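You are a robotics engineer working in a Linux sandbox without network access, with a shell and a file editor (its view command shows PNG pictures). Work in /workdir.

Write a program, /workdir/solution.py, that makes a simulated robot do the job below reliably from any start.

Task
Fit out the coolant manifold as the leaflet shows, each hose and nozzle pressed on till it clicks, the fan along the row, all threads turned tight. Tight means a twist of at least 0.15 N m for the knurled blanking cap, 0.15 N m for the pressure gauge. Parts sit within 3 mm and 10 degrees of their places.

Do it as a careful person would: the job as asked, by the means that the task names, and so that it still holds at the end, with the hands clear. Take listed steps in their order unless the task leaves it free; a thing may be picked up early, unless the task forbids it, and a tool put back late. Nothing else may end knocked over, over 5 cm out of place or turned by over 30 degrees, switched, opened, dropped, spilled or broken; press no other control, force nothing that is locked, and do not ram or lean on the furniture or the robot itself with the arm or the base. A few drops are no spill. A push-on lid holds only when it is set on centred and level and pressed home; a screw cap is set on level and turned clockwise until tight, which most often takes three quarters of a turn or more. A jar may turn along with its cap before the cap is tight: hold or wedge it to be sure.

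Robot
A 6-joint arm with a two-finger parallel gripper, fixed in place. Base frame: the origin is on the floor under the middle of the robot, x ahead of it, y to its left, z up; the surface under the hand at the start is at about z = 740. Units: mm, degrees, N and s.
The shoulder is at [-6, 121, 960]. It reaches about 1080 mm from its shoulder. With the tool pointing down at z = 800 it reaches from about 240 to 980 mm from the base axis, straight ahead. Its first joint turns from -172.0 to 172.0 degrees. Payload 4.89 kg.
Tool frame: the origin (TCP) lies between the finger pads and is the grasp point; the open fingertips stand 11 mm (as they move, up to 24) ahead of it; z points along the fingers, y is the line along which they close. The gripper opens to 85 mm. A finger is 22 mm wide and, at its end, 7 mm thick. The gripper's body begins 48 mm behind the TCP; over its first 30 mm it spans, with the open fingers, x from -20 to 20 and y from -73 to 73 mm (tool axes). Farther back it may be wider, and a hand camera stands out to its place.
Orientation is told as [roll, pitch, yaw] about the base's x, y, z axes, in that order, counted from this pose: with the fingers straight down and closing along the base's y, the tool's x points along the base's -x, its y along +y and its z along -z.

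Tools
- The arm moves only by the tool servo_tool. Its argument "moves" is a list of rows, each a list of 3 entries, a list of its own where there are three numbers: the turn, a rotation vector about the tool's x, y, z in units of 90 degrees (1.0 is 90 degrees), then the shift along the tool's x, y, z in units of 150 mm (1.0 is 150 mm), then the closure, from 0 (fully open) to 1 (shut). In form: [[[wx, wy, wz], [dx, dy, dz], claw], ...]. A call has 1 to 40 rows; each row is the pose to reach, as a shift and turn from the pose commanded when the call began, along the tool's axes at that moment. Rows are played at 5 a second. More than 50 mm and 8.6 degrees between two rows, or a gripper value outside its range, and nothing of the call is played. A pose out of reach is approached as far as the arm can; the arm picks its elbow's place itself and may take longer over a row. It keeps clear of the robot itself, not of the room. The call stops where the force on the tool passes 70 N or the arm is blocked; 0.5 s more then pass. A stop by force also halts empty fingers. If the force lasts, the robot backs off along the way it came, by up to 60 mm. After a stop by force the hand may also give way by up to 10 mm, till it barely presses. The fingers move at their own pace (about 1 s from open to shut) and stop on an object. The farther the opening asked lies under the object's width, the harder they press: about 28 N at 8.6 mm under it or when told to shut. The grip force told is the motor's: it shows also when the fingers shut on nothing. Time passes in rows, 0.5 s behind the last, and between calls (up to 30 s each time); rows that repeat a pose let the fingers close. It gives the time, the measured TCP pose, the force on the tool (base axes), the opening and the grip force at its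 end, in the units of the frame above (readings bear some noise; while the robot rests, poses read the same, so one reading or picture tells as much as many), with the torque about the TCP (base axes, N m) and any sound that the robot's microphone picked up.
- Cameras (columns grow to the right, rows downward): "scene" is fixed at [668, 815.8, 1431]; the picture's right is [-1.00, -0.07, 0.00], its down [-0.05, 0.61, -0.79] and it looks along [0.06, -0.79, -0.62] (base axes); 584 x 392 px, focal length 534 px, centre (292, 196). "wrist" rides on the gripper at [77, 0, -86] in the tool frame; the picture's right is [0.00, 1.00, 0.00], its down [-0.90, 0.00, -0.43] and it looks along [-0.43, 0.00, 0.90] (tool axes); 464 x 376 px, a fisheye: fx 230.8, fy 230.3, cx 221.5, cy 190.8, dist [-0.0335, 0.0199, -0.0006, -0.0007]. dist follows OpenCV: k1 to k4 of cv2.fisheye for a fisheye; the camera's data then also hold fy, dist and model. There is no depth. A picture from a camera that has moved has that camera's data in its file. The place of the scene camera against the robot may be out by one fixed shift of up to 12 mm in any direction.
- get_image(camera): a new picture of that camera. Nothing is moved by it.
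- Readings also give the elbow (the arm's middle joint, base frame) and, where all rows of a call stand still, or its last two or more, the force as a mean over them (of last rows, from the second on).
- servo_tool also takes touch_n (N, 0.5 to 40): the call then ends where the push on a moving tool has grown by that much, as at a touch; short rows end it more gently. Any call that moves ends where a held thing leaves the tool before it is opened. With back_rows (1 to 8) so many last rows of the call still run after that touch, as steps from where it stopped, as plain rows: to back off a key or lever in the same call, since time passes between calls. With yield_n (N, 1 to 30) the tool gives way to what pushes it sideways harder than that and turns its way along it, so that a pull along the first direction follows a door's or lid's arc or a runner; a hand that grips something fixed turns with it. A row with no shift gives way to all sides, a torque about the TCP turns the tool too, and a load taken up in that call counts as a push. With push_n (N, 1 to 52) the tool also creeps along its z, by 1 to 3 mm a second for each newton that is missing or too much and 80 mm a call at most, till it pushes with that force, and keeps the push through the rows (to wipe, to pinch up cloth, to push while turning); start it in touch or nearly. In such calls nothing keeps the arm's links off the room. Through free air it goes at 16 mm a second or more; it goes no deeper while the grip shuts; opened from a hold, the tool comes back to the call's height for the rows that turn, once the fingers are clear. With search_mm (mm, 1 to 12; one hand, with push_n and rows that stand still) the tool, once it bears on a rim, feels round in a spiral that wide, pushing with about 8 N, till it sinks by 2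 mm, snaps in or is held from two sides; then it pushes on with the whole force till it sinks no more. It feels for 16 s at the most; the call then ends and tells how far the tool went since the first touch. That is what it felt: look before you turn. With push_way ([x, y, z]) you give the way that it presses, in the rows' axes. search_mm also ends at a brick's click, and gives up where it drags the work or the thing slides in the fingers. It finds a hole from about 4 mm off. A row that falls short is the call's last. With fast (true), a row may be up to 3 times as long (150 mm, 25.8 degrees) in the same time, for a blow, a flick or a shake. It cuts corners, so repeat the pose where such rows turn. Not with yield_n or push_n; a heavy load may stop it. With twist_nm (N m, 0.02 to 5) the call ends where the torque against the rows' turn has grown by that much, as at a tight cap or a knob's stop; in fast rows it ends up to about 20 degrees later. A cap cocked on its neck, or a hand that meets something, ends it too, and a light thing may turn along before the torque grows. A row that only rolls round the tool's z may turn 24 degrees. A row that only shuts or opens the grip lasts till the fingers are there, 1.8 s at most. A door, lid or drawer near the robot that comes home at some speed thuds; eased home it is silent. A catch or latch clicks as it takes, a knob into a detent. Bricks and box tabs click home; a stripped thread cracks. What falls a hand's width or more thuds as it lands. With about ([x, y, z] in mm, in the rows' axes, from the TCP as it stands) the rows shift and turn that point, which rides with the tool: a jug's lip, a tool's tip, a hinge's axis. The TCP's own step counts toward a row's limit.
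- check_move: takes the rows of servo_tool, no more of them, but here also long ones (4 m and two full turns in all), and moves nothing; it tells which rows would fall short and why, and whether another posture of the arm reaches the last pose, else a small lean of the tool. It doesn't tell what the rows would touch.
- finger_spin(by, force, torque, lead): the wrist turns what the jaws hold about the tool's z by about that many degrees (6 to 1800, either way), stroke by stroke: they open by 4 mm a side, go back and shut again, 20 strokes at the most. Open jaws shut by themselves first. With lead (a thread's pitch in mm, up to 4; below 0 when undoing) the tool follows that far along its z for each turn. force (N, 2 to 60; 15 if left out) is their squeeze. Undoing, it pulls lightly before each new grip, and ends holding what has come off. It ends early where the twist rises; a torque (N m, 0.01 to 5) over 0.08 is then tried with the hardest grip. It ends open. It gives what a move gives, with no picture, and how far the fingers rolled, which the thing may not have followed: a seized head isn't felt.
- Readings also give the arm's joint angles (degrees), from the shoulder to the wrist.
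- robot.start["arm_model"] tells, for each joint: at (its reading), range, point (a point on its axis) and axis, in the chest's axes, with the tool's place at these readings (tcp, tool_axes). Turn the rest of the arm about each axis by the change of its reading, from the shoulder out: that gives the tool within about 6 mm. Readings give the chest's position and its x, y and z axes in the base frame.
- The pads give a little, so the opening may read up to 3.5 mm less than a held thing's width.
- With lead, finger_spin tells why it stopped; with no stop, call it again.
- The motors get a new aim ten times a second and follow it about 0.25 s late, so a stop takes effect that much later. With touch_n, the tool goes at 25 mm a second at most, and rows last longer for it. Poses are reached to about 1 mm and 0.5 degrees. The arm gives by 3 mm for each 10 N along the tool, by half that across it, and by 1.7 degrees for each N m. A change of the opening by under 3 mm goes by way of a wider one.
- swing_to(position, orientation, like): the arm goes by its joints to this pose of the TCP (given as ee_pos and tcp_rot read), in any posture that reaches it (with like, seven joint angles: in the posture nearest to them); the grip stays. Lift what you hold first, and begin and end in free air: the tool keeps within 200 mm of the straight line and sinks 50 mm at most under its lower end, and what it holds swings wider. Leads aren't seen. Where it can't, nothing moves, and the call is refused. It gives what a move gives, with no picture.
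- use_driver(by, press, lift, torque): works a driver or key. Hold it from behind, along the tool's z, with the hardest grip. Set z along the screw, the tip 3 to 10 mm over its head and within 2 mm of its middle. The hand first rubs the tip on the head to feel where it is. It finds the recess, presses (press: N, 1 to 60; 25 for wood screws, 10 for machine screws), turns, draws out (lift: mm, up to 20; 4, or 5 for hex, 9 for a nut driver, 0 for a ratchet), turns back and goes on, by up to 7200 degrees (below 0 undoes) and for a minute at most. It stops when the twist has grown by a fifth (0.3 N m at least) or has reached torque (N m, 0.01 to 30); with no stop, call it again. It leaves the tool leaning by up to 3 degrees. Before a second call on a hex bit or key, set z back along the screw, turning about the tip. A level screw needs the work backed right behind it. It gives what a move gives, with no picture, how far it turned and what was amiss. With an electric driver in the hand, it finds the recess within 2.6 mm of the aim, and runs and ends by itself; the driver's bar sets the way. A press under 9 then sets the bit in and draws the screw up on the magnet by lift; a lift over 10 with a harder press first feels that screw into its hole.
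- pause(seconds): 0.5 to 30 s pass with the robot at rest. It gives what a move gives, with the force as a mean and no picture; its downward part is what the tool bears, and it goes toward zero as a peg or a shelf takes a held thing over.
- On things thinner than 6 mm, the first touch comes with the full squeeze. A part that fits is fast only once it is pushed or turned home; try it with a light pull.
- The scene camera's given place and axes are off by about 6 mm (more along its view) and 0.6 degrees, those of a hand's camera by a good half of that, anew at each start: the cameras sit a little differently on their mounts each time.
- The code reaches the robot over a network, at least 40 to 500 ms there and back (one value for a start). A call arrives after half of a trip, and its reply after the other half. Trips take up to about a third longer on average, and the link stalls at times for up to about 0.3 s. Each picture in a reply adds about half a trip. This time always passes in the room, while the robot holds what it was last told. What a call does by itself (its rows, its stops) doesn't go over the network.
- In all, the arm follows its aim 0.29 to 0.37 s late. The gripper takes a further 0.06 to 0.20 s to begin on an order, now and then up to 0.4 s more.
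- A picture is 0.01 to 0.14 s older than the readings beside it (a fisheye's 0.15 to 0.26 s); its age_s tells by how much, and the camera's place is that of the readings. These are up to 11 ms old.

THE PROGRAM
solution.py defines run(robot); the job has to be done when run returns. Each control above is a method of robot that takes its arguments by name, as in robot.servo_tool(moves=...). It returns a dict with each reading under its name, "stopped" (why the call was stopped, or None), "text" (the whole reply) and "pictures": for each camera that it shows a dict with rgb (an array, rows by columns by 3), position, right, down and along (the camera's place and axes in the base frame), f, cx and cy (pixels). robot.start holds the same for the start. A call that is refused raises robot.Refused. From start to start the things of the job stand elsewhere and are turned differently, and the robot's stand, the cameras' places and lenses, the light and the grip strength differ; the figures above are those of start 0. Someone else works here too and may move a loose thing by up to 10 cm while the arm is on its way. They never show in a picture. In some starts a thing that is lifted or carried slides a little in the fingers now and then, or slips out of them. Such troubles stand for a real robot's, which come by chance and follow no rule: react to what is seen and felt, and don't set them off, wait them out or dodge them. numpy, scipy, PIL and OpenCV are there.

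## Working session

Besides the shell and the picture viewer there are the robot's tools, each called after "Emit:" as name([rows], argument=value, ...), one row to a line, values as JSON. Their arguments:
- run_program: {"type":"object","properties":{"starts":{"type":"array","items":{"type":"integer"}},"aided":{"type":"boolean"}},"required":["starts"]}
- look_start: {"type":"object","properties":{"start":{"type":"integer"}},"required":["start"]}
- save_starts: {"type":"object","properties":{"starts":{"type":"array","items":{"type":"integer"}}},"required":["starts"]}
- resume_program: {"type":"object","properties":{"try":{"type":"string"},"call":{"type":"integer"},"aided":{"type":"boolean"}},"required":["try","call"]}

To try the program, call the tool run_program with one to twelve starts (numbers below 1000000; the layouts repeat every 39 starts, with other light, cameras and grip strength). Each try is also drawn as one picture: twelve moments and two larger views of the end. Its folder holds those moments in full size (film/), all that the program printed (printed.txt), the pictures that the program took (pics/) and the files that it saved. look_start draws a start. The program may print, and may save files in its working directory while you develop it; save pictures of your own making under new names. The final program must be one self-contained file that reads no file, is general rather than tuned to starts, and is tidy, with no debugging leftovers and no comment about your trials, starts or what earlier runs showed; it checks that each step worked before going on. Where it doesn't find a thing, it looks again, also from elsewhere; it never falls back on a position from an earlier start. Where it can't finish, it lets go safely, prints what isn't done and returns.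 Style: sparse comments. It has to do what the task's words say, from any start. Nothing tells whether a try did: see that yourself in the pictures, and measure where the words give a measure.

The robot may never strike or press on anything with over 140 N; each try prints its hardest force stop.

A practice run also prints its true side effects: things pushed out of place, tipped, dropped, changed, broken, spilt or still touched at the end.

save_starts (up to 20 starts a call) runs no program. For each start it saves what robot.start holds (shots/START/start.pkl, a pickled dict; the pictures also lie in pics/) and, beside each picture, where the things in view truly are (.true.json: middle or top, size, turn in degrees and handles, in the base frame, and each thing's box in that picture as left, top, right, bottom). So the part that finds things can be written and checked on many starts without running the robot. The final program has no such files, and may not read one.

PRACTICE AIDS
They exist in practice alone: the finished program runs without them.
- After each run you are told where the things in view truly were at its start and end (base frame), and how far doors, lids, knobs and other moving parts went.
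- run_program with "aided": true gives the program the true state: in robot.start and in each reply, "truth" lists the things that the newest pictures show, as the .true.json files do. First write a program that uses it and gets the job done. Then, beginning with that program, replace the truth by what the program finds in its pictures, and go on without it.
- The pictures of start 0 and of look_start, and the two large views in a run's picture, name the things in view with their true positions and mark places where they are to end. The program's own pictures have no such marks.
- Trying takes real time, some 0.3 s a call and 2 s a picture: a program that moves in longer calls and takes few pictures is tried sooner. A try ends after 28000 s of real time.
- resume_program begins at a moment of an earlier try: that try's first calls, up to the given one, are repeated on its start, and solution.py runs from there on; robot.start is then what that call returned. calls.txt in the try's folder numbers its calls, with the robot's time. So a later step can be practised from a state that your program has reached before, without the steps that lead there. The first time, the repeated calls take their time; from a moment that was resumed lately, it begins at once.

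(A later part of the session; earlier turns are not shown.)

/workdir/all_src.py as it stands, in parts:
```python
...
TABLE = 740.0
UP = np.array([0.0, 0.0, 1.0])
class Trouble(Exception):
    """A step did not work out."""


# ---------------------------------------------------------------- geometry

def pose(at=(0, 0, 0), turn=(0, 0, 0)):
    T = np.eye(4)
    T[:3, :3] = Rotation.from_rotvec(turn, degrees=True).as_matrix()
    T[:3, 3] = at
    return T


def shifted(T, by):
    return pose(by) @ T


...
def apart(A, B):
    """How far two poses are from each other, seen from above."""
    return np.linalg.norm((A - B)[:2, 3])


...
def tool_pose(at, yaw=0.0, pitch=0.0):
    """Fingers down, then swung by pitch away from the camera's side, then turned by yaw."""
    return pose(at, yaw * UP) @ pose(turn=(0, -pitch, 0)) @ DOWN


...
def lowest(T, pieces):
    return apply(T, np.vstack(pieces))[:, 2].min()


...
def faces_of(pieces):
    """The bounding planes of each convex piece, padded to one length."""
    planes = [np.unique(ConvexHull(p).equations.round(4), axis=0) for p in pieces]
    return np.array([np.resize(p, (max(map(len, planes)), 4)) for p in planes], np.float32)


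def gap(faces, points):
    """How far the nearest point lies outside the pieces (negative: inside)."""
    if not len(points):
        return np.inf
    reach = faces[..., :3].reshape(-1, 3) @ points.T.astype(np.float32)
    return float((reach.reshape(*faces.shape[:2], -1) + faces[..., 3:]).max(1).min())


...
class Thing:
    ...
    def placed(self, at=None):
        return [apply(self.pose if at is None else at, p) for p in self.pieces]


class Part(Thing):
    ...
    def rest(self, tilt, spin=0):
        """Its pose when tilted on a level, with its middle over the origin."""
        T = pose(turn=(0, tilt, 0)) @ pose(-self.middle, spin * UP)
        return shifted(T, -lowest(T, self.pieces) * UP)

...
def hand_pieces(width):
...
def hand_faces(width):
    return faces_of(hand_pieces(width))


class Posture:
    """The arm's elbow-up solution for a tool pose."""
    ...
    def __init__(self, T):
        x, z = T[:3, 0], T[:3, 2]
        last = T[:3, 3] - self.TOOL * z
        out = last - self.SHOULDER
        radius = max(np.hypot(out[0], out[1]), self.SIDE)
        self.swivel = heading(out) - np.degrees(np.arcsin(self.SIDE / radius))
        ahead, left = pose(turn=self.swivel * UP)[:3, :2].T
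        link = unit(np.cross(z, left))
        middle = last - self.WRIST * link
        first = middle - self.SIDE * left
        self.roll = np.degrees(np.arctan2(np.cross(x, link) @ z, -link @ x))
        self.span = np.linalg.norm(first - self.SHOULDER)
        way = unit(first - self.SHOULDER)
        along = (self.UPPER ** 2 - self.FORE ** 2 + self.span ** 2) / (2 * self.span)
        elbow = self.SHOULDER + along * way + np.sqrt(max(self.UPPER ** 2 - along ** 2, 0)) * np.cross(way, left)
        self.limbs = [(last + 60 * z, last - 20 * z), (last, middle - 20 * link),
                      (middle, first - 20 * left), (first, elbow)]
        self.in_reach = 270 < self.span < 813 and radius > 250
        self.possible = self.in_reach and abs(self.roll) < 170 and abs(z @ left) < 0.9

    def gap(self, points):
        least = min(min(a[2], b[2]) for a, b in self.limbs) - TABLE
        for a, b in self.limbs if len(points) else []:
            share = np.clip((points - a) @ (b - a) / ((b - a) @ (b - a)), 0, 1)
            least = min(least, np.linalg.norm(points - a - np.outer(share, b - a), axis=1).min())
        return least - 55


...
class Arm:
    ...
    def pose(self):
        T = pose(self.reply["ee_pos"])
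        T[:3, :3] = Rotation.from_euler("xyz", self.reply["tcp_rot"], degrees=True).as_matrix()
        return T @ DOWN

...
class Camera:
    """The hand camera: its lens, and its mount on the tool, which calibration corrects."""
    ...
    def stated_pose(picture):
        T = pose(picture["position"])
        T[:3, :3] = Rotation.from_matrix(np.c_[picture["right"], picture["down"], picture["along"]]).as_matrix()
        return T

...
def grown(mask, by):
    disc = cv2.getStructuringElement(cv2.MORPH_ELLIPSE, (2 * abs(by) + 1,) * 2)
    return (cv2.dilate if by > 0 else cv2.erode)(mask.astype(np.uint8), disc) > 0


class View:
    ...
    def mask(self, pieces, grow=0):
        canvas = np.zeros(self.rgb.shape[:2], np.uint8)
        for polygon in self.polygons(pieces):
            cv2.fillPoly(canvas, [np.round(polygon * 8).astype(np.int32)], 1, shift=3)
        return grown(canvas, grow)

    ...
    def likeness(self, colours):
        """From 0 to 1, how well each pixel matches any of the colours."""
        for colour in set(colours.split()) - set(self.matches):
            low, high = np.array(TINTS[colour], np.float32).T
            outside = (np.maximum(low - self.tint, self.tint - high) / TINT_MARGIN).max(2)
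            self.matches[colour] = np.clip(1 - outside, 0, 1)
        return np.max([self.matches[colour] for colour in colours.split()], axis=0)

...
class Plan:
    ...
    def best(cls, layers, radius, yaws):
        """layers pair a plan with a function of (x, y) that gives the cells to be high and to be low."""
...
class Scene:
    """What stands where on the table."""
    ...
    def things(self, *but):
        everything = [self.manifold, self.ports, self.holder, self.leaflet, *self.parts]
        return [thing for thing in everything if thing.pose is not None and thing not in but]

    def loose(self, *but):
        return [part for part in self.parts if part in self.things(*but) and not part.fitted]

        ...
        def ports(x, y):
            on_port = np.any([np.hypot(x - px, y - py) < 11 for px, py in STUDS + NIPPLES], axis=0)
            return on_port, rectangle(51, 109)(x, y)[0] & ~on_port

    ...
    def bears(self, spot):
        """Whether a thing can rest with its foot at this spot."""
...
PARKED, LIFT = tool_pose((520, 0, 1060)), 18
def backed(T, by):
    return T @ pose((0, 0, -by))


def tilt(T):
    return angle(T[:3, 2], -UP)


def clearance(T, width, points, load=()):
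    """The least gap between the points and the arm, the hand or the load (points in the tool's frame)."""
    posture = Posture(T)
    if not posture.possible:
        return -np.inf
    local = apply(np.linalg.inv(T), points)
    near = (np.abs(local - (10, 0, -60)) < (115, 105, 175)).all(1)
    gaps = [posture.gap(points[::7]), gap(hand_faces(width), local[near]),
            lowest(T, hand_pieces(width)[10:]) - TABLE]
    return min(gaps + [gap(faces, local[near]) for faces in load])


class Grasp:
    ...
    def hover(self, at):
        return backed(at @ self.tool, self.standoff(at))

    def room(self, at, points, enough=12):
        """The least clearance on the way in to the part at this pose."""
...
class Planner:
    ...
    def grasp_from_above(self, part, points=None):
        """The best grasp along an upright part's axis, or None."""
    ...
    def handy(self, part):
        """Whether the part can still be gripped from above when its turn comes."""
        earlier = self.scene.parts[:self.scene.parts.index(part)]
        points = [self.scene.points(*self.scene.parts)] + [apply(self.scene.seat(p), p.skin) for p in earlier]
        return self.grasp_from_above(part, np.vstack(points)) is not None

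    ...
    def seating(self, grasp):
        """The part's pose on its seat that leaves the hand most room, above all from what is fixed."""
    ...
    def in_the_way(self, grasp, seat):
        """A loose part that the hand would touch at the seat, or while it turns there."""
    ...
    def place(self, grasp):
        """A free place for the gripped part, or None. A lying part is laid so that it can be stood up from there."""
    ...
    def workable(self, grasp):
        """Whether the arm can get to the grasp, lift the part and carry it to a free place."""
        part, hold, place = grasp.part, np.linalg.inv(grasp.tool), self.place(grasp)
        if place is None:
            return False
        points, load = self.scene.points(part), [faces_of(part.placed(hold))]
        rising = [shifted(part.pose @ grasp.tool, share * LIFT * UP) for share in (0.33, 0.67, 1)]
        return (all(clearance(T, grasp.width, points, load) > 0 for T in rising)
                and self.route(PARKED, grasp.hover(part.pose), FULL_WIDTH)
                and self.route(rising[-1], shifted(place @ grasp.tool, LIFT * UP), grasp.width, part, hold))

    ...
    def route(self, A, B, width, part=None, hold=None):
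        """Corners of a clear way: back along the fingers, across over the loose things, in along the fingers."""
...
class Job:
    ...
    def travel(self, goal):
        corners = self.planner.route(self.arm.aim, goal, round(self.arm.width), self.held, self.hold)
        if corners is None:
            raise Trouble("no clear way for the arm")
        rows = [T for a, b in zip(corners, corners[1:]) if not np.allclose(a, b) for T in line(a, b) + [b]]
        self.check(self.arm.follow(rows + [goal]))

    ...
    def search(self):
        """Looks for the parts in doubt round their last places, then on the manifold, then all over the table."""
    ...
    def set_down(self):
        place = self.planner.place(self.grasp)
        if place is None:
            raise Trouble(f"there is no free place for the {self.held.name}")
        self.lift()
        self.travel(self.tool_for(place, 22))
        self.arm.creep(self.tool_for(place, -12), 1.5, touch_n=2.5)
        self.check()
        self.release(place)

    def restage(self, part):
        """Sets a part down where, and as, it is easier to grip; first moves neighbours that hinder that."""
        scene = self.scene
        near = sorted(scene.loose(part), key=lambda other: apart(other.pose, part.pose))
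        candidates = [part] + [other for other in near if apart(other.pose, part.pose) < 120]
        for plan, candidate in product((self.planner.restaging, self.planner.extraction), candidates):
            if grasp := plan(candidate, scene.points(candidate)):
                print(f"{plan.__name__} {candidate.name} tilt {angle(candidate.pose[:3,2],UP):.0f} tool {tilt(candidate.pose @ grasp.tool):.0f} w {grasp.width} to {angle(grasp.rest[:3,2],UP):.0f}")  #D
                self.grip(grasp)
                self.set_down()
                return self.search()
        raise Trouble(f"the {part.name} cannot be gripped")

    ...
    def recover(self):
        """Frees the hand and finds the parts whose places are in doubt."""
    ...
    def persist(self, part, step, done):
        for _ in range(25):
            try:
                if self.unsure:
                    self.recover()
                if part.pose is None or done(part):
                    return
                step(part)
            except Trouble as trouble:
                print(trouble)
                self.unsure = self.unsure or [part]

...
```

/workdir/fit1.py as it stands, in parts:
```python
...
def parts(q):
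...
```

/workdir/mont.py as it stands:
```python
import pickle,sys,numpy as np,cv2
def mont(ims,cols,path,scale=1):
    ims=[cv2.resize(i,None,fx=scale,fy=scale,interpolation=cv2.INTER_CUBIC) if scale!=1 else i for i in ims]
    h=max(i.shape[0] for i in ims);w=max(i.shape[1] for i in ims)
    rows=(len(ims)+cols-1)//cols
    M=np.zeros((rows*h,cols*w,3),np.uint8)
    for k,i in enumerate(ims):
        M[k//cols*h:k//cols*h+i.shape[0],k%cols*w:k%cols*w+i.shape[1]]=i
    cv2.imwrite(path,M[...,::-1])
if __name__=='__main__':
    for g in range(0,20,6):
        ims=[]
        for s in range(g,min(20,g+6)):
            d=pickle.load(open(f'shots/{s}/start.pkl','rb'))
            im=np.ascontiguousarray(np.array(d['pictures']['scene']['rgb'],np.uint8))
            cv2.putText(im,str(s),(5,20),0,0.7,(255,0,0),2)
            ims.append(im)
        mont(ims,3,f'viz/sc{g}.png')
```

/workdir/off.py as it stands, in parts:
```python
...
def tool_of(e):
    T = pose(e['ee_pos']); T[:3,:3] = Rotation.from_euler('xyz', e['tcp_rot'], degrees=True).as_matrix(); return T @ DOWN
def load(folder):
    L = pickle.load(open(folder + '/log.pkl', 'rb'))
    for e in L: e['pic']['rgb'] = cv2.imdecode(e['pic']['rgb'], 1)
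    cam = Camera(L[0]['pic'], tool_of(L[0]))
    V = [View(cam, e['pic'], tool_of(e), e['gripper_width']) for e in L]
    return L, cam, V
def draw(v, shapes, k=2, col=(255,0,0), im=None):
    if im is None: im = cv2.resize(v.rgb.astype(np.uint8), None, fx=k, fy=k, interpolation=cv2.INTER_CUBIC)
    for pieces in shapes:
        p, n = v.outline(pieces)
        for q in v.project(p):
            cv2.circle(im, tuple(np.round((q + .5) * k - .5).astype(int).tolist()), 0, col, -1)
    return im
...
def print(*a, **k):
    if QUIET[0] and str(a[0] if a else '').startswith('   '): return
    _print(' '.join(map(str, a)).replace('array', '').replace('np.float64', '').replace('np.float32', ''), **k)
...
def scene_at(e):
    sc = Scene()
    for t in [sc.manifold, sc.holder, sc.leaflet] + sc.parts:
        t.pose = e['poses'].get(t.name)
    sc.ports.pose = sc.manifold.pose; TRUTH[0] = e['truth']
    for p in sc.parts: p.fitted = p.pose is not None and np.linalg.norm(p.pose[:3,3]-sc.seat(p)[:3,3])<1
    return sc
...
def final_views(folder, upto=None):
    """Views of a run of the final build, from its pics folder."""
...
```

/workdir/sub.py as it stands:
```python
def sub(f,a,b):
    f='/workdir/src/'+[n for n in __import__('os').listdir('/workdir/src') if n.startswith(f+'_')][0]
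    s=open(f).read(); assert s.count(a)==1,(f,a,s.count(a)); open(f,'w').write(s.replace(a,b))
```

```bash
cd /workdir && cat > t13.py <<'EOF'
exec(open('/workdir/off.py').read())
for s in [0,1,2,3,4,5,6,7,23,25,101,103]:
    st=pickle.load(open(f'shots/{s}/start.pkl','rb'))
    if s==0: print(st.keys()); print(st['arm_model'])
    P=Posture(tool_of(st)); j=st['joint angles']
    print(s,st['chest position'],np.round(st['chest axes'],3)[0],j,round(P.span,1),round(np.sqrt(425**2+392**2+2*425*392*np.cos(np.radians(j[3]))),1),round(P.swivel,1))
EOF
python t13.py | cut -c1-900
```

```text
dict_keys(['stopped', 'text', 'clock', 'ee_pos', 'tcp_rot', 'force', 'ft_torque', 'gripper_width', 'grip_force', 'joint angles', 'elbow', 'chest position', 'chest axes', 'pictures', 'arm_model'])
{'at': [28.64, 6.84, 0.0, 97.74, 104.55, 89.98, 28.63], 'range': [[-170.0, 170.0], [-95.0, 112.0], [0.0, 0.0], [2.0, 164.0], [-66.0, 273.0], [-170.0, 170.0], [-175.0, 175.0]], 'point': [[60.0, 0.0, 0.0], [-6.1, 121.1, 0.0], [-6.1, 121.1, 0.0], [101.0, 30.4, 422.0], [434.0, 212.2, 323.3], [373.1, 323.7, 323.3], [460.8, 371.7, 223.3]], 'axis': [[0.0, 0.0, 1.0], [-0.4793, 0.8776, 0.0], [0.0, 0.0, 0.0], [-0.4793, 0.8776, 0.0], [0.4793, -0.8776, 0.0], [-0.8776, -0.4793, 0.0004], [-0.0006, 0.0002, -1.0]], 'slides': [False, False, False, False, False, False, False], 'tcp': [460.7, 371.7, 81.2], 'tool_axes': [[-1.0, -0.0002, 0.0006], [-0.0002, 1.0, 0.0002], [-0.0006, 0.0002, -1.0]]}
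0 [0.1, -0.0, 959.7] [1. 0. 0.] [28.6, 6.8, 0.0, 97.7, 104.6, 90.0, 28.6] 537.8 538.2 28.7
1 [0.0, 0.0, 960.0] [1. 0. 0.] [-43.3, -0.4, 0.0, 98.3, 97.9, 90.1, -43.3] 534.7 535.0 -43.3
2 [0.0, -0.1, 959.6] [1. 0. 0.] [-2.9, 1.7, 0.0, 107.3, 109.1, 90.0, -2.9] 484.7 485.0 -2.9
3 [0.0, 0.0, 959.9] [1. 0. 0.] [0.8, 0.9, 0.0, 104.6, 105.5, 89.9, 0.8] 500.1 500.3 0.9
4 [0.1, 0.1, 959.8] [1. 0. 0.] [4.1, 10.5, 0.0, 98.0, 108.5, 90.0, 4.1] 536.7 536.6 4.1
5 [0.0, -0.1, 960.1] [1. 0. 0.] [8.1, -0.8, 0.0, 98.6, 97.8, 90.0, 8.1] 533.4 533.4 8.1
6 [-0.1, -0.1, 960.1] [1. 0. 0.] [20.8, 5.6, 0.0, 99.4, 105.0, 90.0, 20.8] 529.0 529.0 20.8
7 [0.1, 0.0, 959.9] [1. 0. 0.] [40.2, 3.1, 0.0, 98.4, 101.5, 90.0, 40.1] 534.5 534.4 40.2
23 [-0.0, 0.1, 959.9] [1. 0. 0.] [35.4, -14.1, 0.0, 120.4, 106.3, 90.0, 35.3] 406.8 407.0 35.4
25 [0.1, 0.0, 960.0] [1. 0. 0.] [-55.8, -13.9, 0.0, 111.4, 97.6, 90.0, -55.8] 461.1 461.2 -55.8
101 [0.1, 0.2, 959.9] [1. 0. 0.] [29.1, 4.5, 0.0, 92.1, 96.6, 90.0, 29.1] 567.5 567.5 29.1
103 [0.0, -0.1, 960.1] [1. 0. 0.] [20.1, 11.5, 0.0, 97.3, 108.9, 90.0, 20.0] 540.3 540.3 20.1
```

```bash
cd /workdir && cat > t13.py <<'EOF'
exec(open('/workdir/off.py').read())
cam,V=final_views('runs/022_start101',20)
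T=[v for v in V if v.n==58][0].tool
for d in (0,40,80,94,100): P=Posture(backed(T,-d)); print(d,backed(T,-d)[:3,3].round(),P.span,P.roll)
EOF
python t13.py; grep -l "out of reach" runs/*/trace.txt runs/*/printed.txt; grep -h "out of reach" runs/*/trace.txt runs/*/printed.txt | cut -c1-300 | head
```

```text
0 [1010.  159.  866.] 787.1419553102287 -49.79748348636744
40 [1021.  172.  830.] 795.778872947644 -48.9248785078892
80 [1032.  185.  794.] 806.338403379433 -48.07676883704189
94 [1036.  189.  781.] 810.4745661716506 -47.78558237081027
100 [1037.  191.  776.] 812.3155881022151 -47.66167168588292
runs/020_start12/trace.txt
runs/021_start52/trace.txt
runs/004_start0/printed.txt
runs/005_start0/printed.txt
runs/022_start101/printed.txt
  .327 t897 servo_ 5  [804.2, -218.3, 799.7] [9.9, 44.5, 42.5] F[0.3, 0.6, -0.5] Tz-0.03 w36.2 g0.0 out of reach, approached as far as the arm can: row 5 (row 5: joint 3 at its end (1 is at the shoulder); short by 7.0 mm and 0.0 degrees)
  .94 t354 servo_ 6  [700.1, 333.4, 809.1] [-13.5, 44.0, -2.8] F[-0.5, -0.4, 0.3] Tz-0.02 w35.5 g0.1 out of reach, approached as far as the arm can: row 6 (row 6: joint 3 at its end (1 is at the shoulder); short by 6.0 mm and 0.0 degrees)
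GO [1151.2   24.6  989.8] [  0. -35.  -7.] {} -> clock: 5.6 | ee_pos: [1062.6, 18.6, 999.6] | tcp_rot: [-0.5, -28.3, -5.4] | force: [-0.2, 0.1, 0.3] | ft_torque: [-0.06, 0.0, -0.03] | gripper_width: 84.9 | grip_force: 0.0 | joint angles: [-6.6, 74.6, 0.0, 1.8, 104.7, 89.9, -1.1] | elbow: [468.2, -39
GO [1160.1   23.5 1004.7] [ -0. -58.  -7.] {} -> clock: 7.0 | ee_pos: [1138.0, 20.5, 1003.2] | tcp_rot: [0.1, -57.8, -7.1] | force: [-0.5, 0.4, 0.4] | ft_torque: [0.02, 0.04, 0.0] | gripper_width: 84.9 | grip_force: 0.0 | joint angles: [-5.8, 83.3, 0.0, 1.2, 142.3, 91.0, 0.7] | elbow: [479.7, -33.5,
GO [1144.2 -105.5 1004.7] [ -0. -58.  -7.] {} -> clock: 8.1 | ee_pos: [1139.6, -32.3, 1002.9] | tcp_rot: [0.1, -58.0, -7.1] | force: [0.8, 0.8, -0.8] | ft_torque: [-0.03, -0.01, 0.01] | gripper_width: 84.9 | grip_force: 0.0 | joint angles: [-9.3, 83.4, 0.0, 1.2, 142.5, 88.0, -1.2] | elbow: [477.8, -
GO [1128.3 -234.5 1004.7] [ -0. -58.  -7.] {} -> clock: 9.7 | ee_pos: [1132.5, -142.3, 1004.9] | tcp_rot: [0.2, -58.4, -7.2] | force: [-0.1, -0.2, 0.3] | ft_torque: [0.0, -0.02, 0.03] | gripper_width: 84.9 | grip_force: 0.0 | joint angles: [-16.5, 83.2, 0.0, 1.3, 142.6, 81.9, -4.9] | elbow: [467.5, 
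the arm stopped: out of reach
```

```bash
cd /workdir && cat > t13.py <<'EOF'
exec(open('/workdir/off.py').read())
import re
for p,r in (([804.2, -218.3, 799.7],[9.9, 44.5, 42.5]),([700.1, 333.4, 809.1],[-13.5, 44.0, -2.8]),([1062.6, 18.6, 999.6],[-0.5, -28.3, -5.4]),([1138.0, 20.5, 1003.2],[0.1, -57.8, -7.1])):
    print(Posture(tool_of(dict(ee_pos=p,tcp_rot=r))).span)
S=[]
for f in glob.glob('runs/*/trace.txt'):
    for l in open(f):
        m=re.search(r'(\[[-\d., ]+\]) (\[[-\d., ]+\]) F',l)
        if m: S.append((round(Posture(tool_of(dict(ee_pos=eval(m[1]),tcp_rot=eval(m[2])))).span,1),f[5:16],m[1],m[2],'REACH' if 'out of reach' in l else ''))
for s in sorted(S,reverse=True)[:30]: print(s)
EOF
python t13.py; grep -B6 -A3 "out of reach" runs/020_start12/trace.txt runs/021_start52/trace.txt | cut -c1-200
```

```text
816.986336655733
816.8733775701354
817.1392465545151
817.014242416678
((817.1), '021_start52', '[700.3, 333.5, 809.0]', '[-13.5, 44.0, -2.8]', '')
((817.0), '020_start12', '[804.2, -218.3, 799.7]', '[9.9, 44.5, 42.5]', 'REACH')
((816.9), '021_start52', '[700.1, 333.4, 809.1]', '[-13.5, 44.0, -2.8]', 'REACH')
((816.9), '020_start12', '[803.9, -218.3, 799.7]', '[9.9, 44.6, 42.5]', '')
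((812.8), '016_start21', '[931.8, 239.9, 891.8]', '[-0.2, 0.2, 71.5]', '')
((812.6), '016_start21', '[931.7, 239.9, 891.8]', '[-0.2, 0.2, 72.1]', '')
((812.2), '015_start21', '[931.0, 237.5, 891.7]', '[0.1, 0.1, 71.3]', '')
((812.2), '015_start21', '[931.0, 237.5, 891.6]', '[0.1, 0.1, 71.3]', '')
((809.3), '016_start3/', '[954.0, -121.3, 886.3]', '[0.0, -0.2, 39.1]', '')
((809.1), '021_start17', '[956.1, -160.6, 833.0]', '[0.1, 0.0, 70.7]', '')
((809.1), '021_start17', '[956.1, -160.6, 832.9]', '[0.1, 0.0, 70.7]', '')
((808.5), '021_start14', '[955.0, -126.8, 864.9]', '[0.3, 0.0, 42.3]', '')
((808.4), '021_start14', '[955.0, -126.8, 864.7]', '[0.3, 0.0, 42.3]', '')
((808.2), '021_start14', '[965.3, -233.7, 806.3]', '[0.0, 15.0, -125.5]', '')
((808.2), '021_start14', '[965.3, -233.7, 806.2]', '[0.0, 15.0, -125.5]', '')
((806.9), '021_start14', '[967.2, -50.8, 832.7]', '[0.0, 0.0, 50.1]', '')
((806.9), '021_start14', '[967.2, -50.7, 832.6]', '[0.0, 0.0, 50.1]', '')
((806.8), '015_start21', '[935.4, -324.2, 769.6]', '[0.2, 15.1, -127.9]', '')
((806.8), '015_start21', '[935.4, -324.2, 769.4]', '[0.2, 15.1, -127.9]', '')
((806.8), '015_start21', '[934.3, -323.9, 787.8]', '[0.2, 15.1, -127.9]', '')
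((806.7), '016_start21', '[926.5, -336.6, 835.3]', '[0.0, 15.1, -131.5]', '')
((806.6), '016_start21', '[926.4, -336.6, 835.3]', '[0.0, 15.1, -131.5]', '')
((806.5), '021_start13', '[1028.8, 219.4, 789.8]', '[-14.9, 15.2, 131.5]', '')
((806.3), '013_start5/', '[939.8, -180.0, 885.9]', '[0.1, 0.1, 39.5]', '')
((806.1), '021_start14', '[952.1, -126.2, 866.4]', '[0.3, 0.1, 38.7]', '')
((806.1), '021_start13', '[1028.6, 219.3, 772.2]', '[-14.9, 15.2, 131.5]', '')
((806.1), '021_start13', '[1028.6, 219.3, 772.1]', '[-14.9, 15.2, 131.5]', '')
((806.0), '016_start3/', '[960.0, -124.9, 832.8]', '[-0.1, -0.2, 41.0]', '')
((805.9), '016_start3/', '[959.9, -124.9, 832.8]', '[-0.1, -0.2, 41.0]', '')
((805.6), '015_start21', '[924.0, -338.4, 835.8]', '[0.2, 15.1, -130.4]', '')
runs/020_start12/trace.txt-   confirm right blanking cap fit 0.70 agree 0.96 seen 0.97 hid 0.00 shift [2.2 0.8 0. ] err (([ 2.8,  2.1, -0.8]), 90)
runs/020_start12/trace.txt-  .322 t881 servo_ 1  [746.1, -249.7, 768.0] [-0.2, -44.9, 42.6] F[-0.11, 0.06, 0.06] Tz-0.04 w24.3 g32.7 
runs/020_start12/trace.txt-  .323 t883 servo_ 5 {'touch_n': 8} [747.0, -249.3, 784.8] [-0.2, -44.9, 42.6] F[-0.2, -0.6, -0.1] Tz0.05 w24.3 g32.4 
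runs/020_start12/trace.txt-  .324 t889 servo_ 27  [775.7, -232.5, 792.7] [10.3, 44.7, 42.5] F[0.04, -0.18, -0.93] Tz0.02 w24.3 g32.4 
runs/020_start12/trace.txt-  .325 t894 servo_ 24 {'touch_n': 2.5} [774.7, -234.1, 766.9] [10.3, 44.8, 42.5] F[-0.2, 0.4, 0.0] Tz-0.02 w24.3 g32.3 stopped in row 19: the force on the tool changed by as
runs/020_start12/trace.txt-  .326 t895 servo_ 1  [774.7, -234.1, 766.9] [10.4, 44.8, 42.5] F[0.03, 0.23, -0.12] Tz-0.01 w36.2 g0.0 
runs/020_start12/trace.txt:  .327 t897 servo_ 5  [804.2, -218.3, 799.7] [9.9, 44.5, 42.5] F[0.3, 0.6, -0.5] Tz-0.03 w36.2 g0.0 out of reach, approached as far as the arm can: row 5 (row 5: joint 3 at 
runs/020_start12/trace.txt-  .328 t898 servo_ 1  [803.9, -218.3, 799.7] [9.9, 44.6, 42.5] F[-0.1, -0.09, 0.04] Tz0.0 w85.4 g0.0 
runs/020_start12/trace.txt-  .329 t904 servo_ 22  [763.6, -283.1, 922.9] [-0.1, 0.1, 92.3] F[-0.04, -0.24, -0.08] Tz0.01 w85.4 g0.1 
runs/020_start12/trace.txt-  .331 t909 servo_ 21  [716.3, -227.8, 922.3] [0.1, 0.1, -17.7] F[-0.12, 0.07, -0.27] Tz-0.03 w85.4 g0.0 
--
runs/021_start52/trace.txt-      bore []
runs/021_start52/trace.txt-  .89 t336 servo_ 1  [673.6, 96.6, 766.4] [-0.1, -44.9, 70.2] F[-0.14, 0.14, 0.24] Tz-0.01 w24.9 g38.6 
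runs/021_start52/trace.txt-  .90 t338 servo_ 5 {'touch_n': 8} [673.7, 96.6, 784.6] [-0.1, -44.9, 70.2] F[-0.1, -0.8, -0.3] Tz0.0 w24.9 g38.7 
runs/021_start52/trace.txt-  .91 t346 servo_ 35  [659.0, 322.7, 789.0] [-13.6, 44.2, -2.9] F[0.22, 0.03, -1.17] Tz-0.01 w24.9 g38.7 
runs/021_start52/trace.txt-  .92 t350 servo_ 24 {'touch_n': 2.5} [659.6, 322.0, 767.8] [-13.7, 44.3, -2.9] F[-0.1, -0.7, 0.1] Tz-0.03 w24.9 g38.1 stopped in row 17: the force on the tool changed by as
runs/021_start52/trace.txt-  .93 t352 servo_ 1  [659.6, 322.0, 767.7] [-13.7, 44.2, -2.9] F[-0.05, 0.12, -0.04] Tz-0.01 w35.5 g0.1 
runs/021_start52/trace.txt:  .94 t354 servo_ 6  [700.1, 333.4, 809.1] [-13.5, 44.0, -2.8] F[-0.5, -0.4, 0.3] Tz-0.02 w35.5 g0.1 out of reach, approached as far as the arm can: row 6 (row 6: joint 3 at
runs/021_start52/trace.txt-  .95 t356 servo_ 1  [700.3, 333.5, 809.0] [-13.5, 44.0, -2.8] F[-0.26, -0.05, 0.0] Tz-0.02 w84.7 g0.1 
runs/021_start52/trace.txt-  .96 t363 servo_ 30  [637.9, 374.7, 928.4] [0.1, 0.0, -83.8] F[0.02, 0.01, 0.03] Tz0.02 w84.7 g0.1 
runs/021_start52/trace.txt-  .98 t369 servo_ 21  [600.4, 294.4, 928.0] [0.2, -0.1, 26.1] F[0.23, -0.02, -0.12] Tz-0.02 w84.7 g0.0 
```

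```bash
cd /workdir && cat > ed.py <<'EOF'
from sub import sub
sub('a','''def gap(faces, points):
    """How far the nearest point lies outside the pieces (negative: inside)."""
    if not len(points):
        return np.inf
    reach = faces[..., :3].reshape(-1, 3) @ points.T.astype(np.float32)
    return float((reach.reshape(*faces.shape[:2], -1) + faces[..., 3:]).max(1).min())
''','''def gaps(faces, points):
    """How far each point lies outside the pieces (negative: inside)."""
    reach = faces[..., :3].reshape(-1, 3) @ points.T.astype(np.float32)
    return (reach.reshape(*faces.shape[:2], len(points)) + faces[..., 3:]).max(1).min(0)
''')
sub('a','''    """A step did not work out."""
''','''    """A step did not work out."""


class Impasse(Trouble):
    """No way was found to take a step."""
''')
sub('a','270 < self.span < 813','270 < self.span < 810')
sub('e','''    gaps = [posture.gap(points[::7]), gap(hand_faces(width), local[near]),
            lowest(T, hand_pieces(width)[10:]) - TABLE]
    return min(gaps + [gap(faces, local[near]) for faces in load])
''','''    return min(posture.gap(points[::7]), lowest(T, hand_pieces(width)[10:]) - TABLE,
               *(gaps(faces, local[near]).min(initial=np.inf) for faces in (hand_faces(width), *load)))
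''')
sub('e','''        points, load = self.scene.points(part), [faces_of(part.placed(hold))]
        rising =''','''        points, load = self.scene.points(part), [faces_of(part.placed(hold))]
        points = points[gaps(faces_of(part.placed()), points) > 0.3]  # leaves out a peg in the socket
        rising =''')
sub('f','raise Trouble("no clear way for the arm")','raise Impasse("there is no clear way for the arm")')
sub('f','raise Trouble(f"there is no free place','raise Impasse(f"there is no free place')
sub('f','raise Trouble(f"the {part.name} cannot be gripped")','raise Impasse(f"the {part.name} cannot be gripped")')
sub('f','''        for _ in range(25):
            try:
                if self.unsure:
                    self.recover()
                if part.pose is None or done(part):
                    return
                step(part)
            except Trouble as trouble:
                print(trouble)
''','''        impasses = 0
        for _ in range(25):
            try:
                if self.unsure:
                    self.recover()
                if part.pose is None or done(part) or impasses > 2:
                    return
                step(part)
            except Trouble as trouble:
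                print(trouble)
                impasses += isinstance(trouble, Impasse)
''')
EOF
python ed.py; grep -n "gap(" src/*.py *.py | grep -v all_src | grep -v '^solution' | cut -c1-150; echo 'def gap(f,p): return gaps(f,p).min(initial=np.inf)' >> off.py
cat > lay.py <<'EOF'
exec(open('/workdir/off.py').read())
import json
out={}; ims=[]
for s in range(39):
    st=pickle.load(open(f'shots/{s}/start.pkl','rb')); pic=dict(st['pictures']['scene'],dist=[1/3,2/15,17/315,62/2835])
    T=Camera.stated_pose(pic)@pose((0,0,-500)); cam=Camera(pic,T); cam.doubt=1; View.refresh=lambda v:setattr(v,'free',np.ones(v.rgb.shape[:2],bool))
    v=View(cam,pic,T,85); sc=Scene()
    nt=1-v.likeness('table'); best=[]
    for x,y in product((740,790,840,890,940),(-140,-90,-40,10,60,110,160)):
        m=v.mask(sc.manifold.placed(pose((x,y,TABLE)))); best.append((nt[m].mean()-nt[grown(m,8)&~grown(m,3)].mean(),x,y))
    _,x,y=max(best); sc.manifold.pose=sc.ports.pose=pose((x,y,TABLE))
    pale=((v.tint[...,0]>.3)&(v.tint[...,1]>.1)).astype(float); pale=cv2.morphologyEx(pale,cv2.MORPH_CLOSE,np.ones((15,15)))
    def score(lx,ly,a):
        m=v.mask(sc.leaflet.placed(pose((lx,ly,TABLE),a*UP))); return (2*pale[m]-1).sum()
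    q=np.array([x+230,y,0.]); b=score(*q)
    for st_ in (40,20,10,5,2.5):
        for _ in range(4):
            for d in product((-1,0,1),repeat=3):
                t=q+np.multiply(d,(st_,st_,st_/5)); c=score(*t)
                if c>b: b,q=c,t
    sc.leaflet.pose=pose((*q[:2],TABLE),q[2]*UP)
    th=json.load(open(f'shots/{s}/pics/000_scene.true.json'))['things']+json.load(open(f'shots/{s}/pics/000_wrist.true.json'))['things']; seen=set(); caps=[sc.parts[1],sc.parts[2]]
    for t in th:
        if (t['name'],tuple(t['centre'])) in seen: continue
        seen.add((t['name'],tuple(t['centre'])))
        p=caps.pop() if 'cap' in t['name'] else {p.name:p for p in sc.parts+[sc.holder]}[t['name']]
        if t['tilt']>20: p.pose=pose((*t['centre'][:2],TABLE),t['yaw']*UP)@p.rest(p.lying_tilt); print('lying',t)
        else: p.pose=pose((*t['centre'][:2],t['foot_top_z'][0]),(t['yaw']+90*('fan' in p.name))*UP)
    if sc.holder.pose is None:
        b=sc.parts[3]; a=[t for t in th if t['name']==b.name][0]['yaw']; sc.holder.pose=pose((*b.pose[:2,3],TABLE),a*UP)@pose((-30,-30,0))
    print(s,x,y,q.round(),[p.name for p in sc.parts if p.pose is None]); out[s]={t.name:t.pose for t in sc.things()}
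    ims.append(cv2.resize(draw(v,[t.placed() for t in (sc.manifold,sc.holder,sc.leaflet)],1),None,fx=.55,fy=.55,interpolation=cv2.INTER_AREA))
pickle.dump(out,open('layouts.pkl','wb')); mont(ims,6,'viz/lay.png')
EOF
export OMP_NUM_THREADS=1; time python lay.py | cut -c1-200
```

```text
src/a_geom.py:300:    def gap(self, points):
src/e_plan.py:21:    return min(posture.gap(points[::7]), lowest(T, hand_pieces(width)[10:]) - TABLE,
ed.py:2:sub('a','''def gap(faces, points):
ed.py:21:sub('e','''    gaps = [posture.gap(points[::7]), gap(hand_faces(width), local[near]),
ed.py:23:    return min(gaps + [gap(faces, local[near]) for faces in load])
ed.py:24:''','''    return min(posture.gap(points[::7]), lowest(T, hand_pieces(width)[10:]) - TABLE,
mock.py:25:                if gap(faces_of(p.placed(T)),pts[pts[:,2]>lev+.5])>1.5 and (lev>TABLE or s.sc.bears(at)): p.pose=T; p.fast=False; p.turned=
t6.py:9:        if not 1<gap(F,apply(T,p.skin))<30: continue
t9.py:16:                if gap(faces_of(q.placed(T)),pts[pts[:,2]>lev+.5])>(0.5 if q is p else 25) and xy[0]<mx+290: q.pose=T; return
0 790 10 [1080. -100.   -6.] []
1 790 60 [ 1.015e+03 -5.000e+00 -1.000e+00] []
2 790 -40 [1058.  -40.  -10.] []
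3 840 110 [1138.  190.   -2.] []
4 790 110 [1070.  228.   -6.] []
5 790 -40 [1025. -162.   -6.] []
6 790 60 [1070.  180.   14.] []
7 790 -40 [1025.  -95.    6.] []
8 840 10 [1058.   75.   10.] []
9 790 -90 [1048.  -85.  -14.] []
10 790 -40 [1085. -115.   -6.] []
11 790 10 [ 1.028e+03 -5.000e+00  1.000e+00] []
12 790 60 [1005.  170.   -4.] []
13 790 110 [1040.   58.   -4.] []
14 840 -90 [1072.  -18.   -4.] []
15 790 -90 [1055.  -20.  -16.] []
16 790 -90 [1000. -128.  -11.] []
17 840 10 [1165.    0.   -3.] []
18 790 10 [1058.   20.   10.] []
19 790 -90 [1028.  -85.    4.] []
20 790 -90 [1025.  -40.  -19.] []
lying {'name': 'four-link hose', 'centre': [884.0, 370.0, 752.0], 'size': [24.0, 23.0, 76.0], 'yaw': -6.0, 'tilt': 91, 'foot_top_z': [737.0, 766.0], 'box': [292, 122, 302, 140]}
21 840 10 [1140.   80.   -2.] []
22 790 -90 [1092.  -58.   -8.] []
23 890 -40 [1152.   72.    0.] []
24 790 -90 [1055.  -45.  -11.] []
25 840 60 [1050.  115.   -5.] []
26 790 -40 [1082.  -58.   -0.] []
27 790 10 [1012.  -28.  -20.] []
lying {'name': 'three-link hose', 'centre': [833.0, 195.0, 751.0], 'size': [24.0, 23.0, 60.0], 'yaw': -64.0, 'tilt': 92, 'foot_top_z': [736.0, 766.0], 'box': [268, 277, 294, 288]}
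28 790 60 [1020.  208.  -14.] []
lying {'name': 'two-link hose', 'centre': [708.0, 86.0, 751.0], 'size': [24.0, 23.0, 44.0], 'yaw': 10.0, 'tilt': 93, 'foot_top_z': [734.0, 769.0], 'box': [304, 291, 320, 318]}
29 840 -40 [1152. -120.    4.] []
30 790 -140 [1028. -198.   -8.] []
31 790 60 [1008. -198.   -2.] []
32 790 -40 [1052.   -2.  -21.] []
33 790 -40 [1100.   -5.  -10.] []
34 790 10 [1038.   55.    6.] []
35 840 10 [1138.  -10.    4.] []
36 890 -90 [1160.   32.    0.] []
37 790 110 [1098.  170.    6.] []
38 790 60 [1025.   98.    4.] []
real	0m31.967s
user	0m29.492s
sys	0m0.240s
```

View /workdir/viz/lay.png

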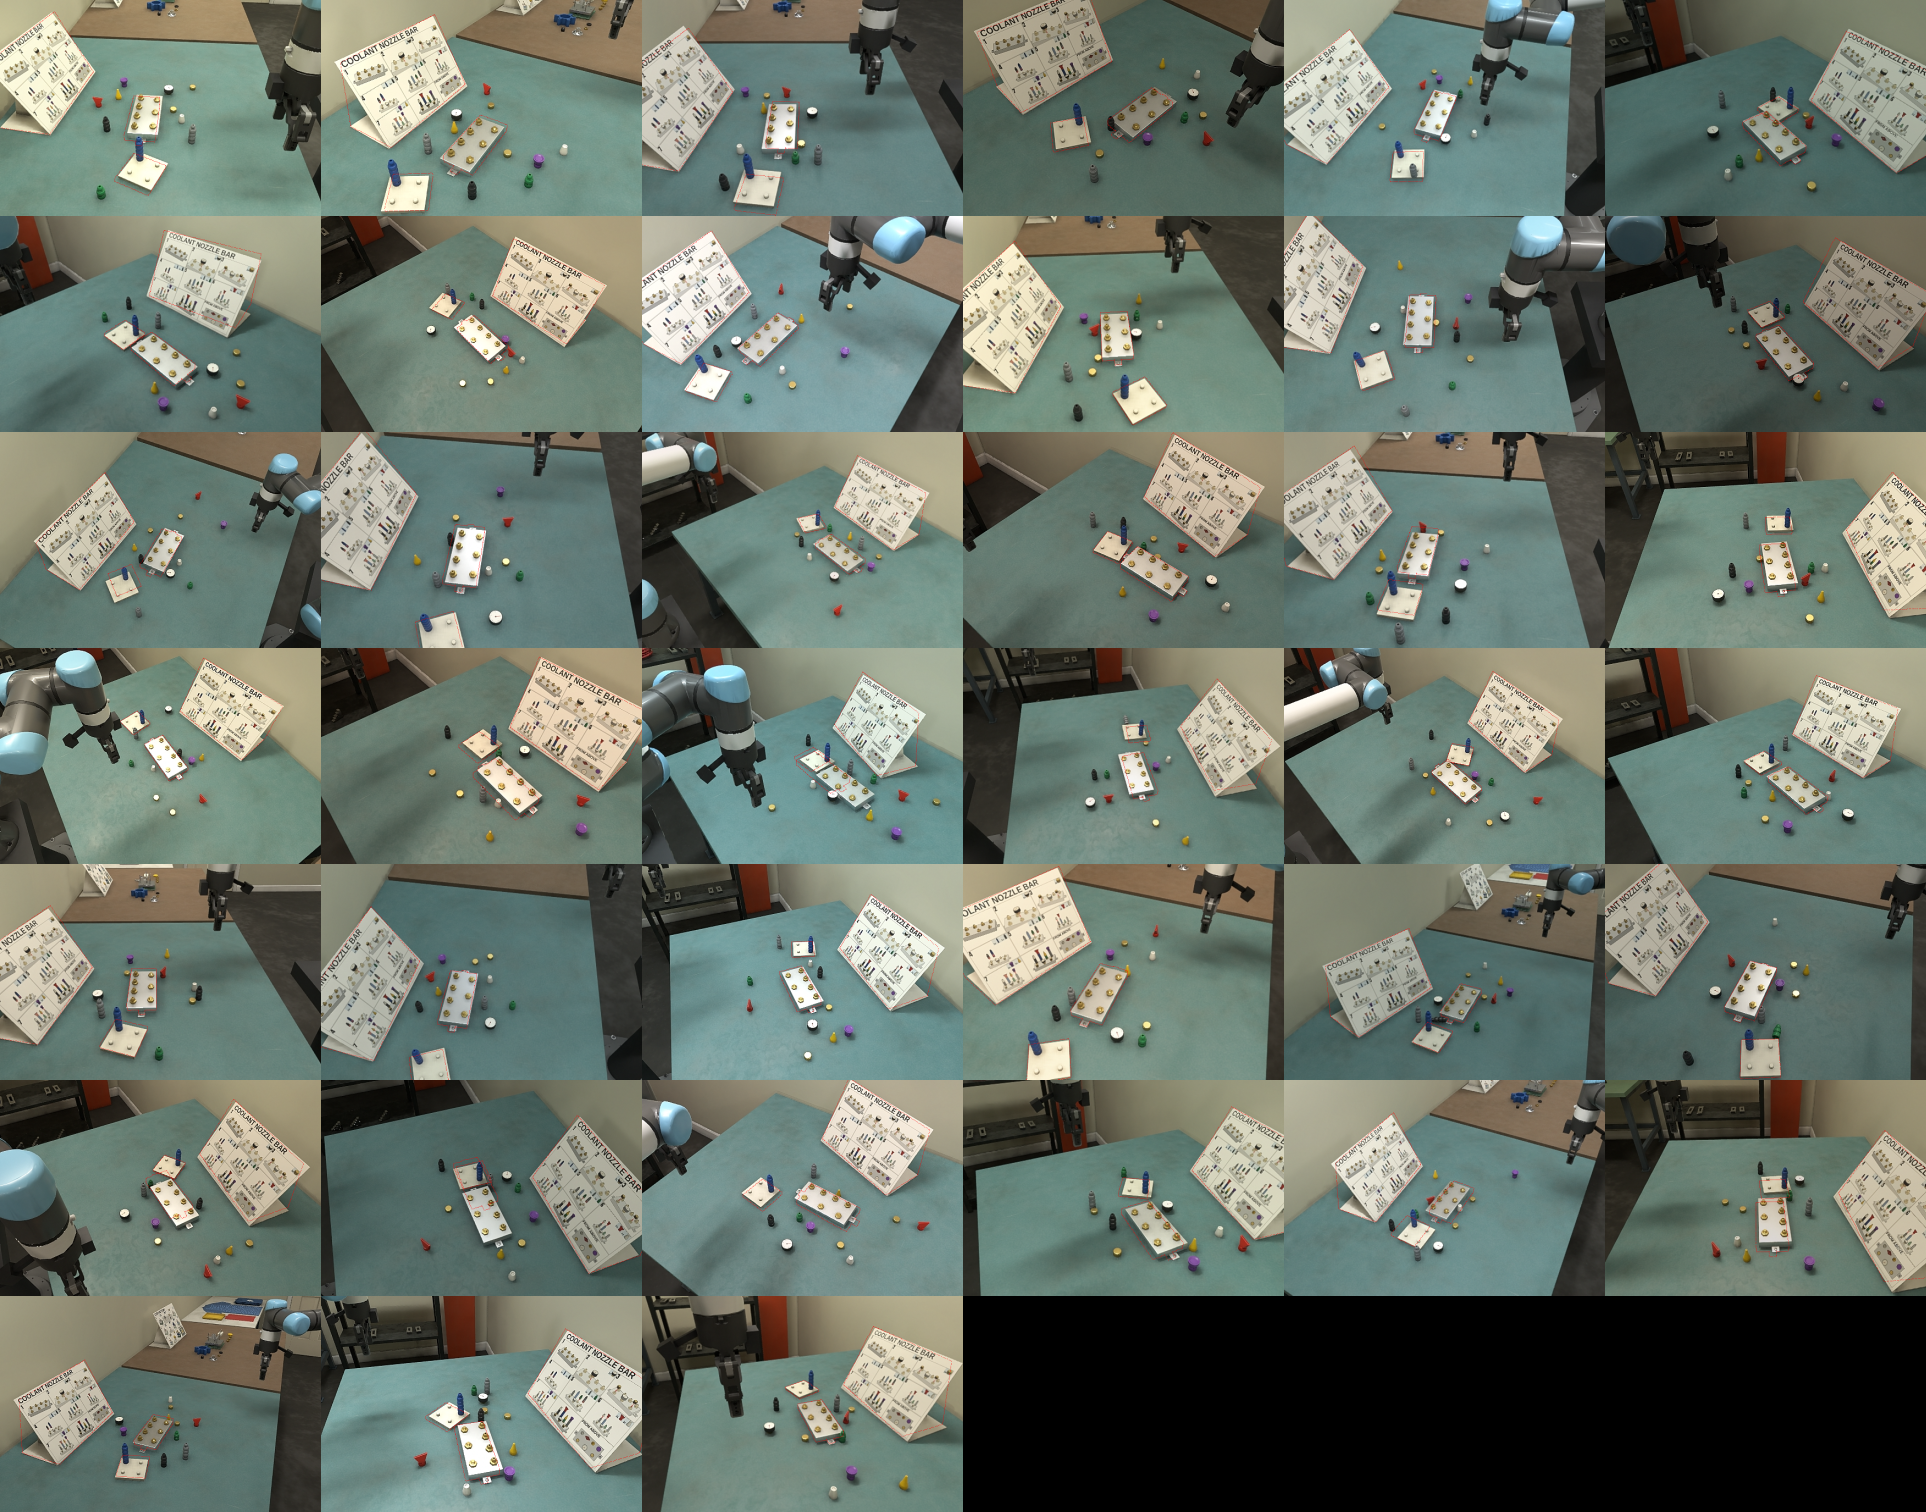

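```bash
cd /workdir && cat > t14.py <<'EOF'
exec(open('/workdir/off.py').read())
LAY=pickle.load(open('layouts.pkl','rb')); LAY[30]['manifold']=pose((790,-90,TABLE)); LAY[31]['manifold']=pose((790,10,TABLE))
st=pickle.load(open('shots/0/start.pkl','rb')); cam=Camera(st['pictures']['wrist'],tool_of(st)); rng=np.random.default_rng(int(sys.argv[1])); JIT=float(sys.argv[2]); MOVE=float(sys.argv[3])
for s in eval(sys.argv[4]):
    t0=time.time(); sc=scene_at(dict(poses=LAY[s],truth=None)); pl=Planner(sc,cam); log=[]
    for p in sc.parts: p.pose=shifted(p.pose,rng.normal(0,JIT,3)*(1,1,0))
    sc.leaflet.pose=sc.leaflet.pose@pose(rng.normal(0,5*JIT,3)*(1,1,0),rng.normal(0,JIT)*UP)
    def restage(p):
        cands=[p]+[o for o in sorted(sc.loose(p),key=lambda o:apart(o.pose,p.pose)) if apart(o.pose,p.pose)<120]
        for f,c in product((pl.restaging,pl.extraction),cands):
            if g:=f(c,sc.points(c)):
                log.append(f"{f.__name__[0]}:{c.name.split()[0]}{'' if c is p else '(for '+p.name.split()[0]+')'} t{tilt(c.pose@g.tool):.0f} w{g.width} r{g.room(c.pose,sc.points(c)):.0f}"); c.pose=pl.place(g); return True
        log.append('STUCK '+p.name+str(p.pose[:3,3].round()))
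    for p in sc.parts:
        for i in range(6):
            if pl.handy(p) or not restage(p): break
    at=PARKED; least=99
    for p in sc.parts:
        if rng.random()<MOVE:
            for i in range(50):
                T=shifted(p.pose,rng.uniform(-70,70,3)*(1,1,0)); pts=sc.points(p)
                if sc.bears(T[:3,3].round(3)) and gap(faces_of(p.placed(T)),pts)>5: p.pose=T; break
        for i in range(8):
            g=pl.grasp_from_above(p)
            if g is None:
                if restage(p): continue
                break
            seat=pl.seating(g); o=pl.in_the_way(g,seat)
            if o:
                log.append('way');
                if restage(o): continue
                break
            least=min(least,g.room(seat,sc.points(p)))
            if not pl.route(at,g.hover(p.pose),85): log.append('NOROUTE1 '+p.name)
            if not pl.route(shifted(p.pose@g.tool,LIFT*UP),shifted(seat@g.tool,34*UP),g.width,p,np.linalg.inv(g.tool)): log.append('NOROUTE2 '+p.name)
            p.pose=seat; p.fitted=True; at=g.hover(seat)
            sts=[tool_pose(shifted(sc.manifold.pose,(-10,0,215))[:3,3],*t) for t in ((-120,0),(0,15),(120,0))]
            for T in sts:
                if not pl.route(at,T,85): log.append('NOROUTE3 '+p.name)
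                at=T
            break
        else: log.append('LOOP '+p.name)
    print(s,round(time.time()-t0),'s seat room',round(least,1),log,flush=True)
EOF
export OMP_NUM_THREADS=1; (python -u t14.py 1 1 0 'range(0,39,2)' > /tmp/a.txt 2>&1 &); timeout 570 python -u t14.py 2 1 0 'range(1,39,2)' > /tmp/b.txt 2>&1; sleep 5; sort -n /tmp/a.txt /tmp/b.txt | cut -c1-260
```

```text
0 28 s seat room 8.9 ['r:fan t15 w23 r12', 'NOROUTE1 fine nozzle']
1 24 s seat room 8.9 []
2 24 s seat room 10.1 ['r:fan t0 w24 r7']
3 23 s seat room 8.9 ['r:five-link t15 w23 r12']
4 21 s seat room 10.0 ['r:right t15 w24 r12']
5 20 s seat room 10.0 []
6 27 s seat room 8.9 ['r:left t15 w24 r12', 'r:three-link t15 w23 r12']
7 19 s seat room 8.9 []
8 22 s seat room 8.9 ['r:fan t15 w23 r12']
9 22 s seat room 10.0 ['r:fan t0 w24 r11']
10 25 s seat room 10.1 ['r:left t0 w24 r5', 'r:five-link t15 w23 r12']
11 18 s seat room 10.1 []
12 17 s seat room 10.1 []
13 158 s seat room 8.9 ['r:left(for three-link) t0 w24 r12', 'STUCK three-link hose[852.  55. 740.]', 'STUCK three-link hose[852.  55. 740.]']
14 21 s seat room 8.9 ['r:right t15 w24 r12']
15 18 s seat room 8.9 ['r:right t0 w24 r7']
16 18 s seat room 10.0 []
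17 26 s seat room 8.9 ['r:right t0 w24 r5', 'r:fan t0 w24 r11', 'r:wide t15 w24 r12', 'NOROUTE1 fine nozzle']
18 20 s seat room 10.1 ['r:pressure t15 w40 r12']
19 21 s seat room 8.9 ['r:fan t15 w23 r12']
20 21 s seat room 10.0 ['r:left t45 w24 r12', 'r:fan t15 w23 r12']
21 20 s seat room 8.9 ['r:four-link t0 w23 r12', 'r:four-link t45 w23 r12', 'r:wide t15 w24 r12', 'r:fine t15 w23 r12']
22 19 s seat room 8.9 ['r:fan t25 w23 r12']
23 26 s seat room 8.9 ['r:pressure t15 w40 r12', 'r:four-link t25 w23 r12', 'r:fan t25 w23 r12']
24 17 s seat room 10.0 []
25 31 s seat room 10.0 ['r:five-link t15 w23 r12', 'r:three-link t15 w23 r12']
26 16 s seat room 8.9 []
27 19 s seat room 8.9 []
28 69 s seat room 8.9 ['r:five-link(for three-link) t0 w23 r12', 'r:four-link(for three-link) t0 w23 r12', 'STUCK three-link hose[819. 223. 752.]', 'STUCK three-link hose[819. 223. 752.]']
29 36 s seat room 10.0 ['r:two-link t0 w21 r4', 'r:two-link t45 w23 r12', 'r:wide t15 w24 r12', 'way', 'r:four-link t0 w23 r12']
30 39 s seat room 8.9 ['r:left t25 w24 r12', 'r:two-link t0 w21 r3', 'r:fine t15 w23 r12', 'way', 'r:four-link t0 w23 r12']
32 25 s seat room 10.0 ['r:fan t15 w23 r12']
34 107 s seat room 10.1 ['STUCK left blanking cap[752. -56. 740.]', 'r:three-link t15 w23 r12', 'STUCK wide nozzle[773.  27. 740.]', 'r:fine t15 w23 r12', 'STUCK left blanking cap[752. -56. 740.]', 'STUCK wide nozzle[773.  27. 740.]']
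36 28 s seat room 10.0 ['r:pressure t35 w40 r12', 'r:wide t15 w24 r12', 'r:bell t15 w32 r12', 'r:fine t25 w23 r4']
```

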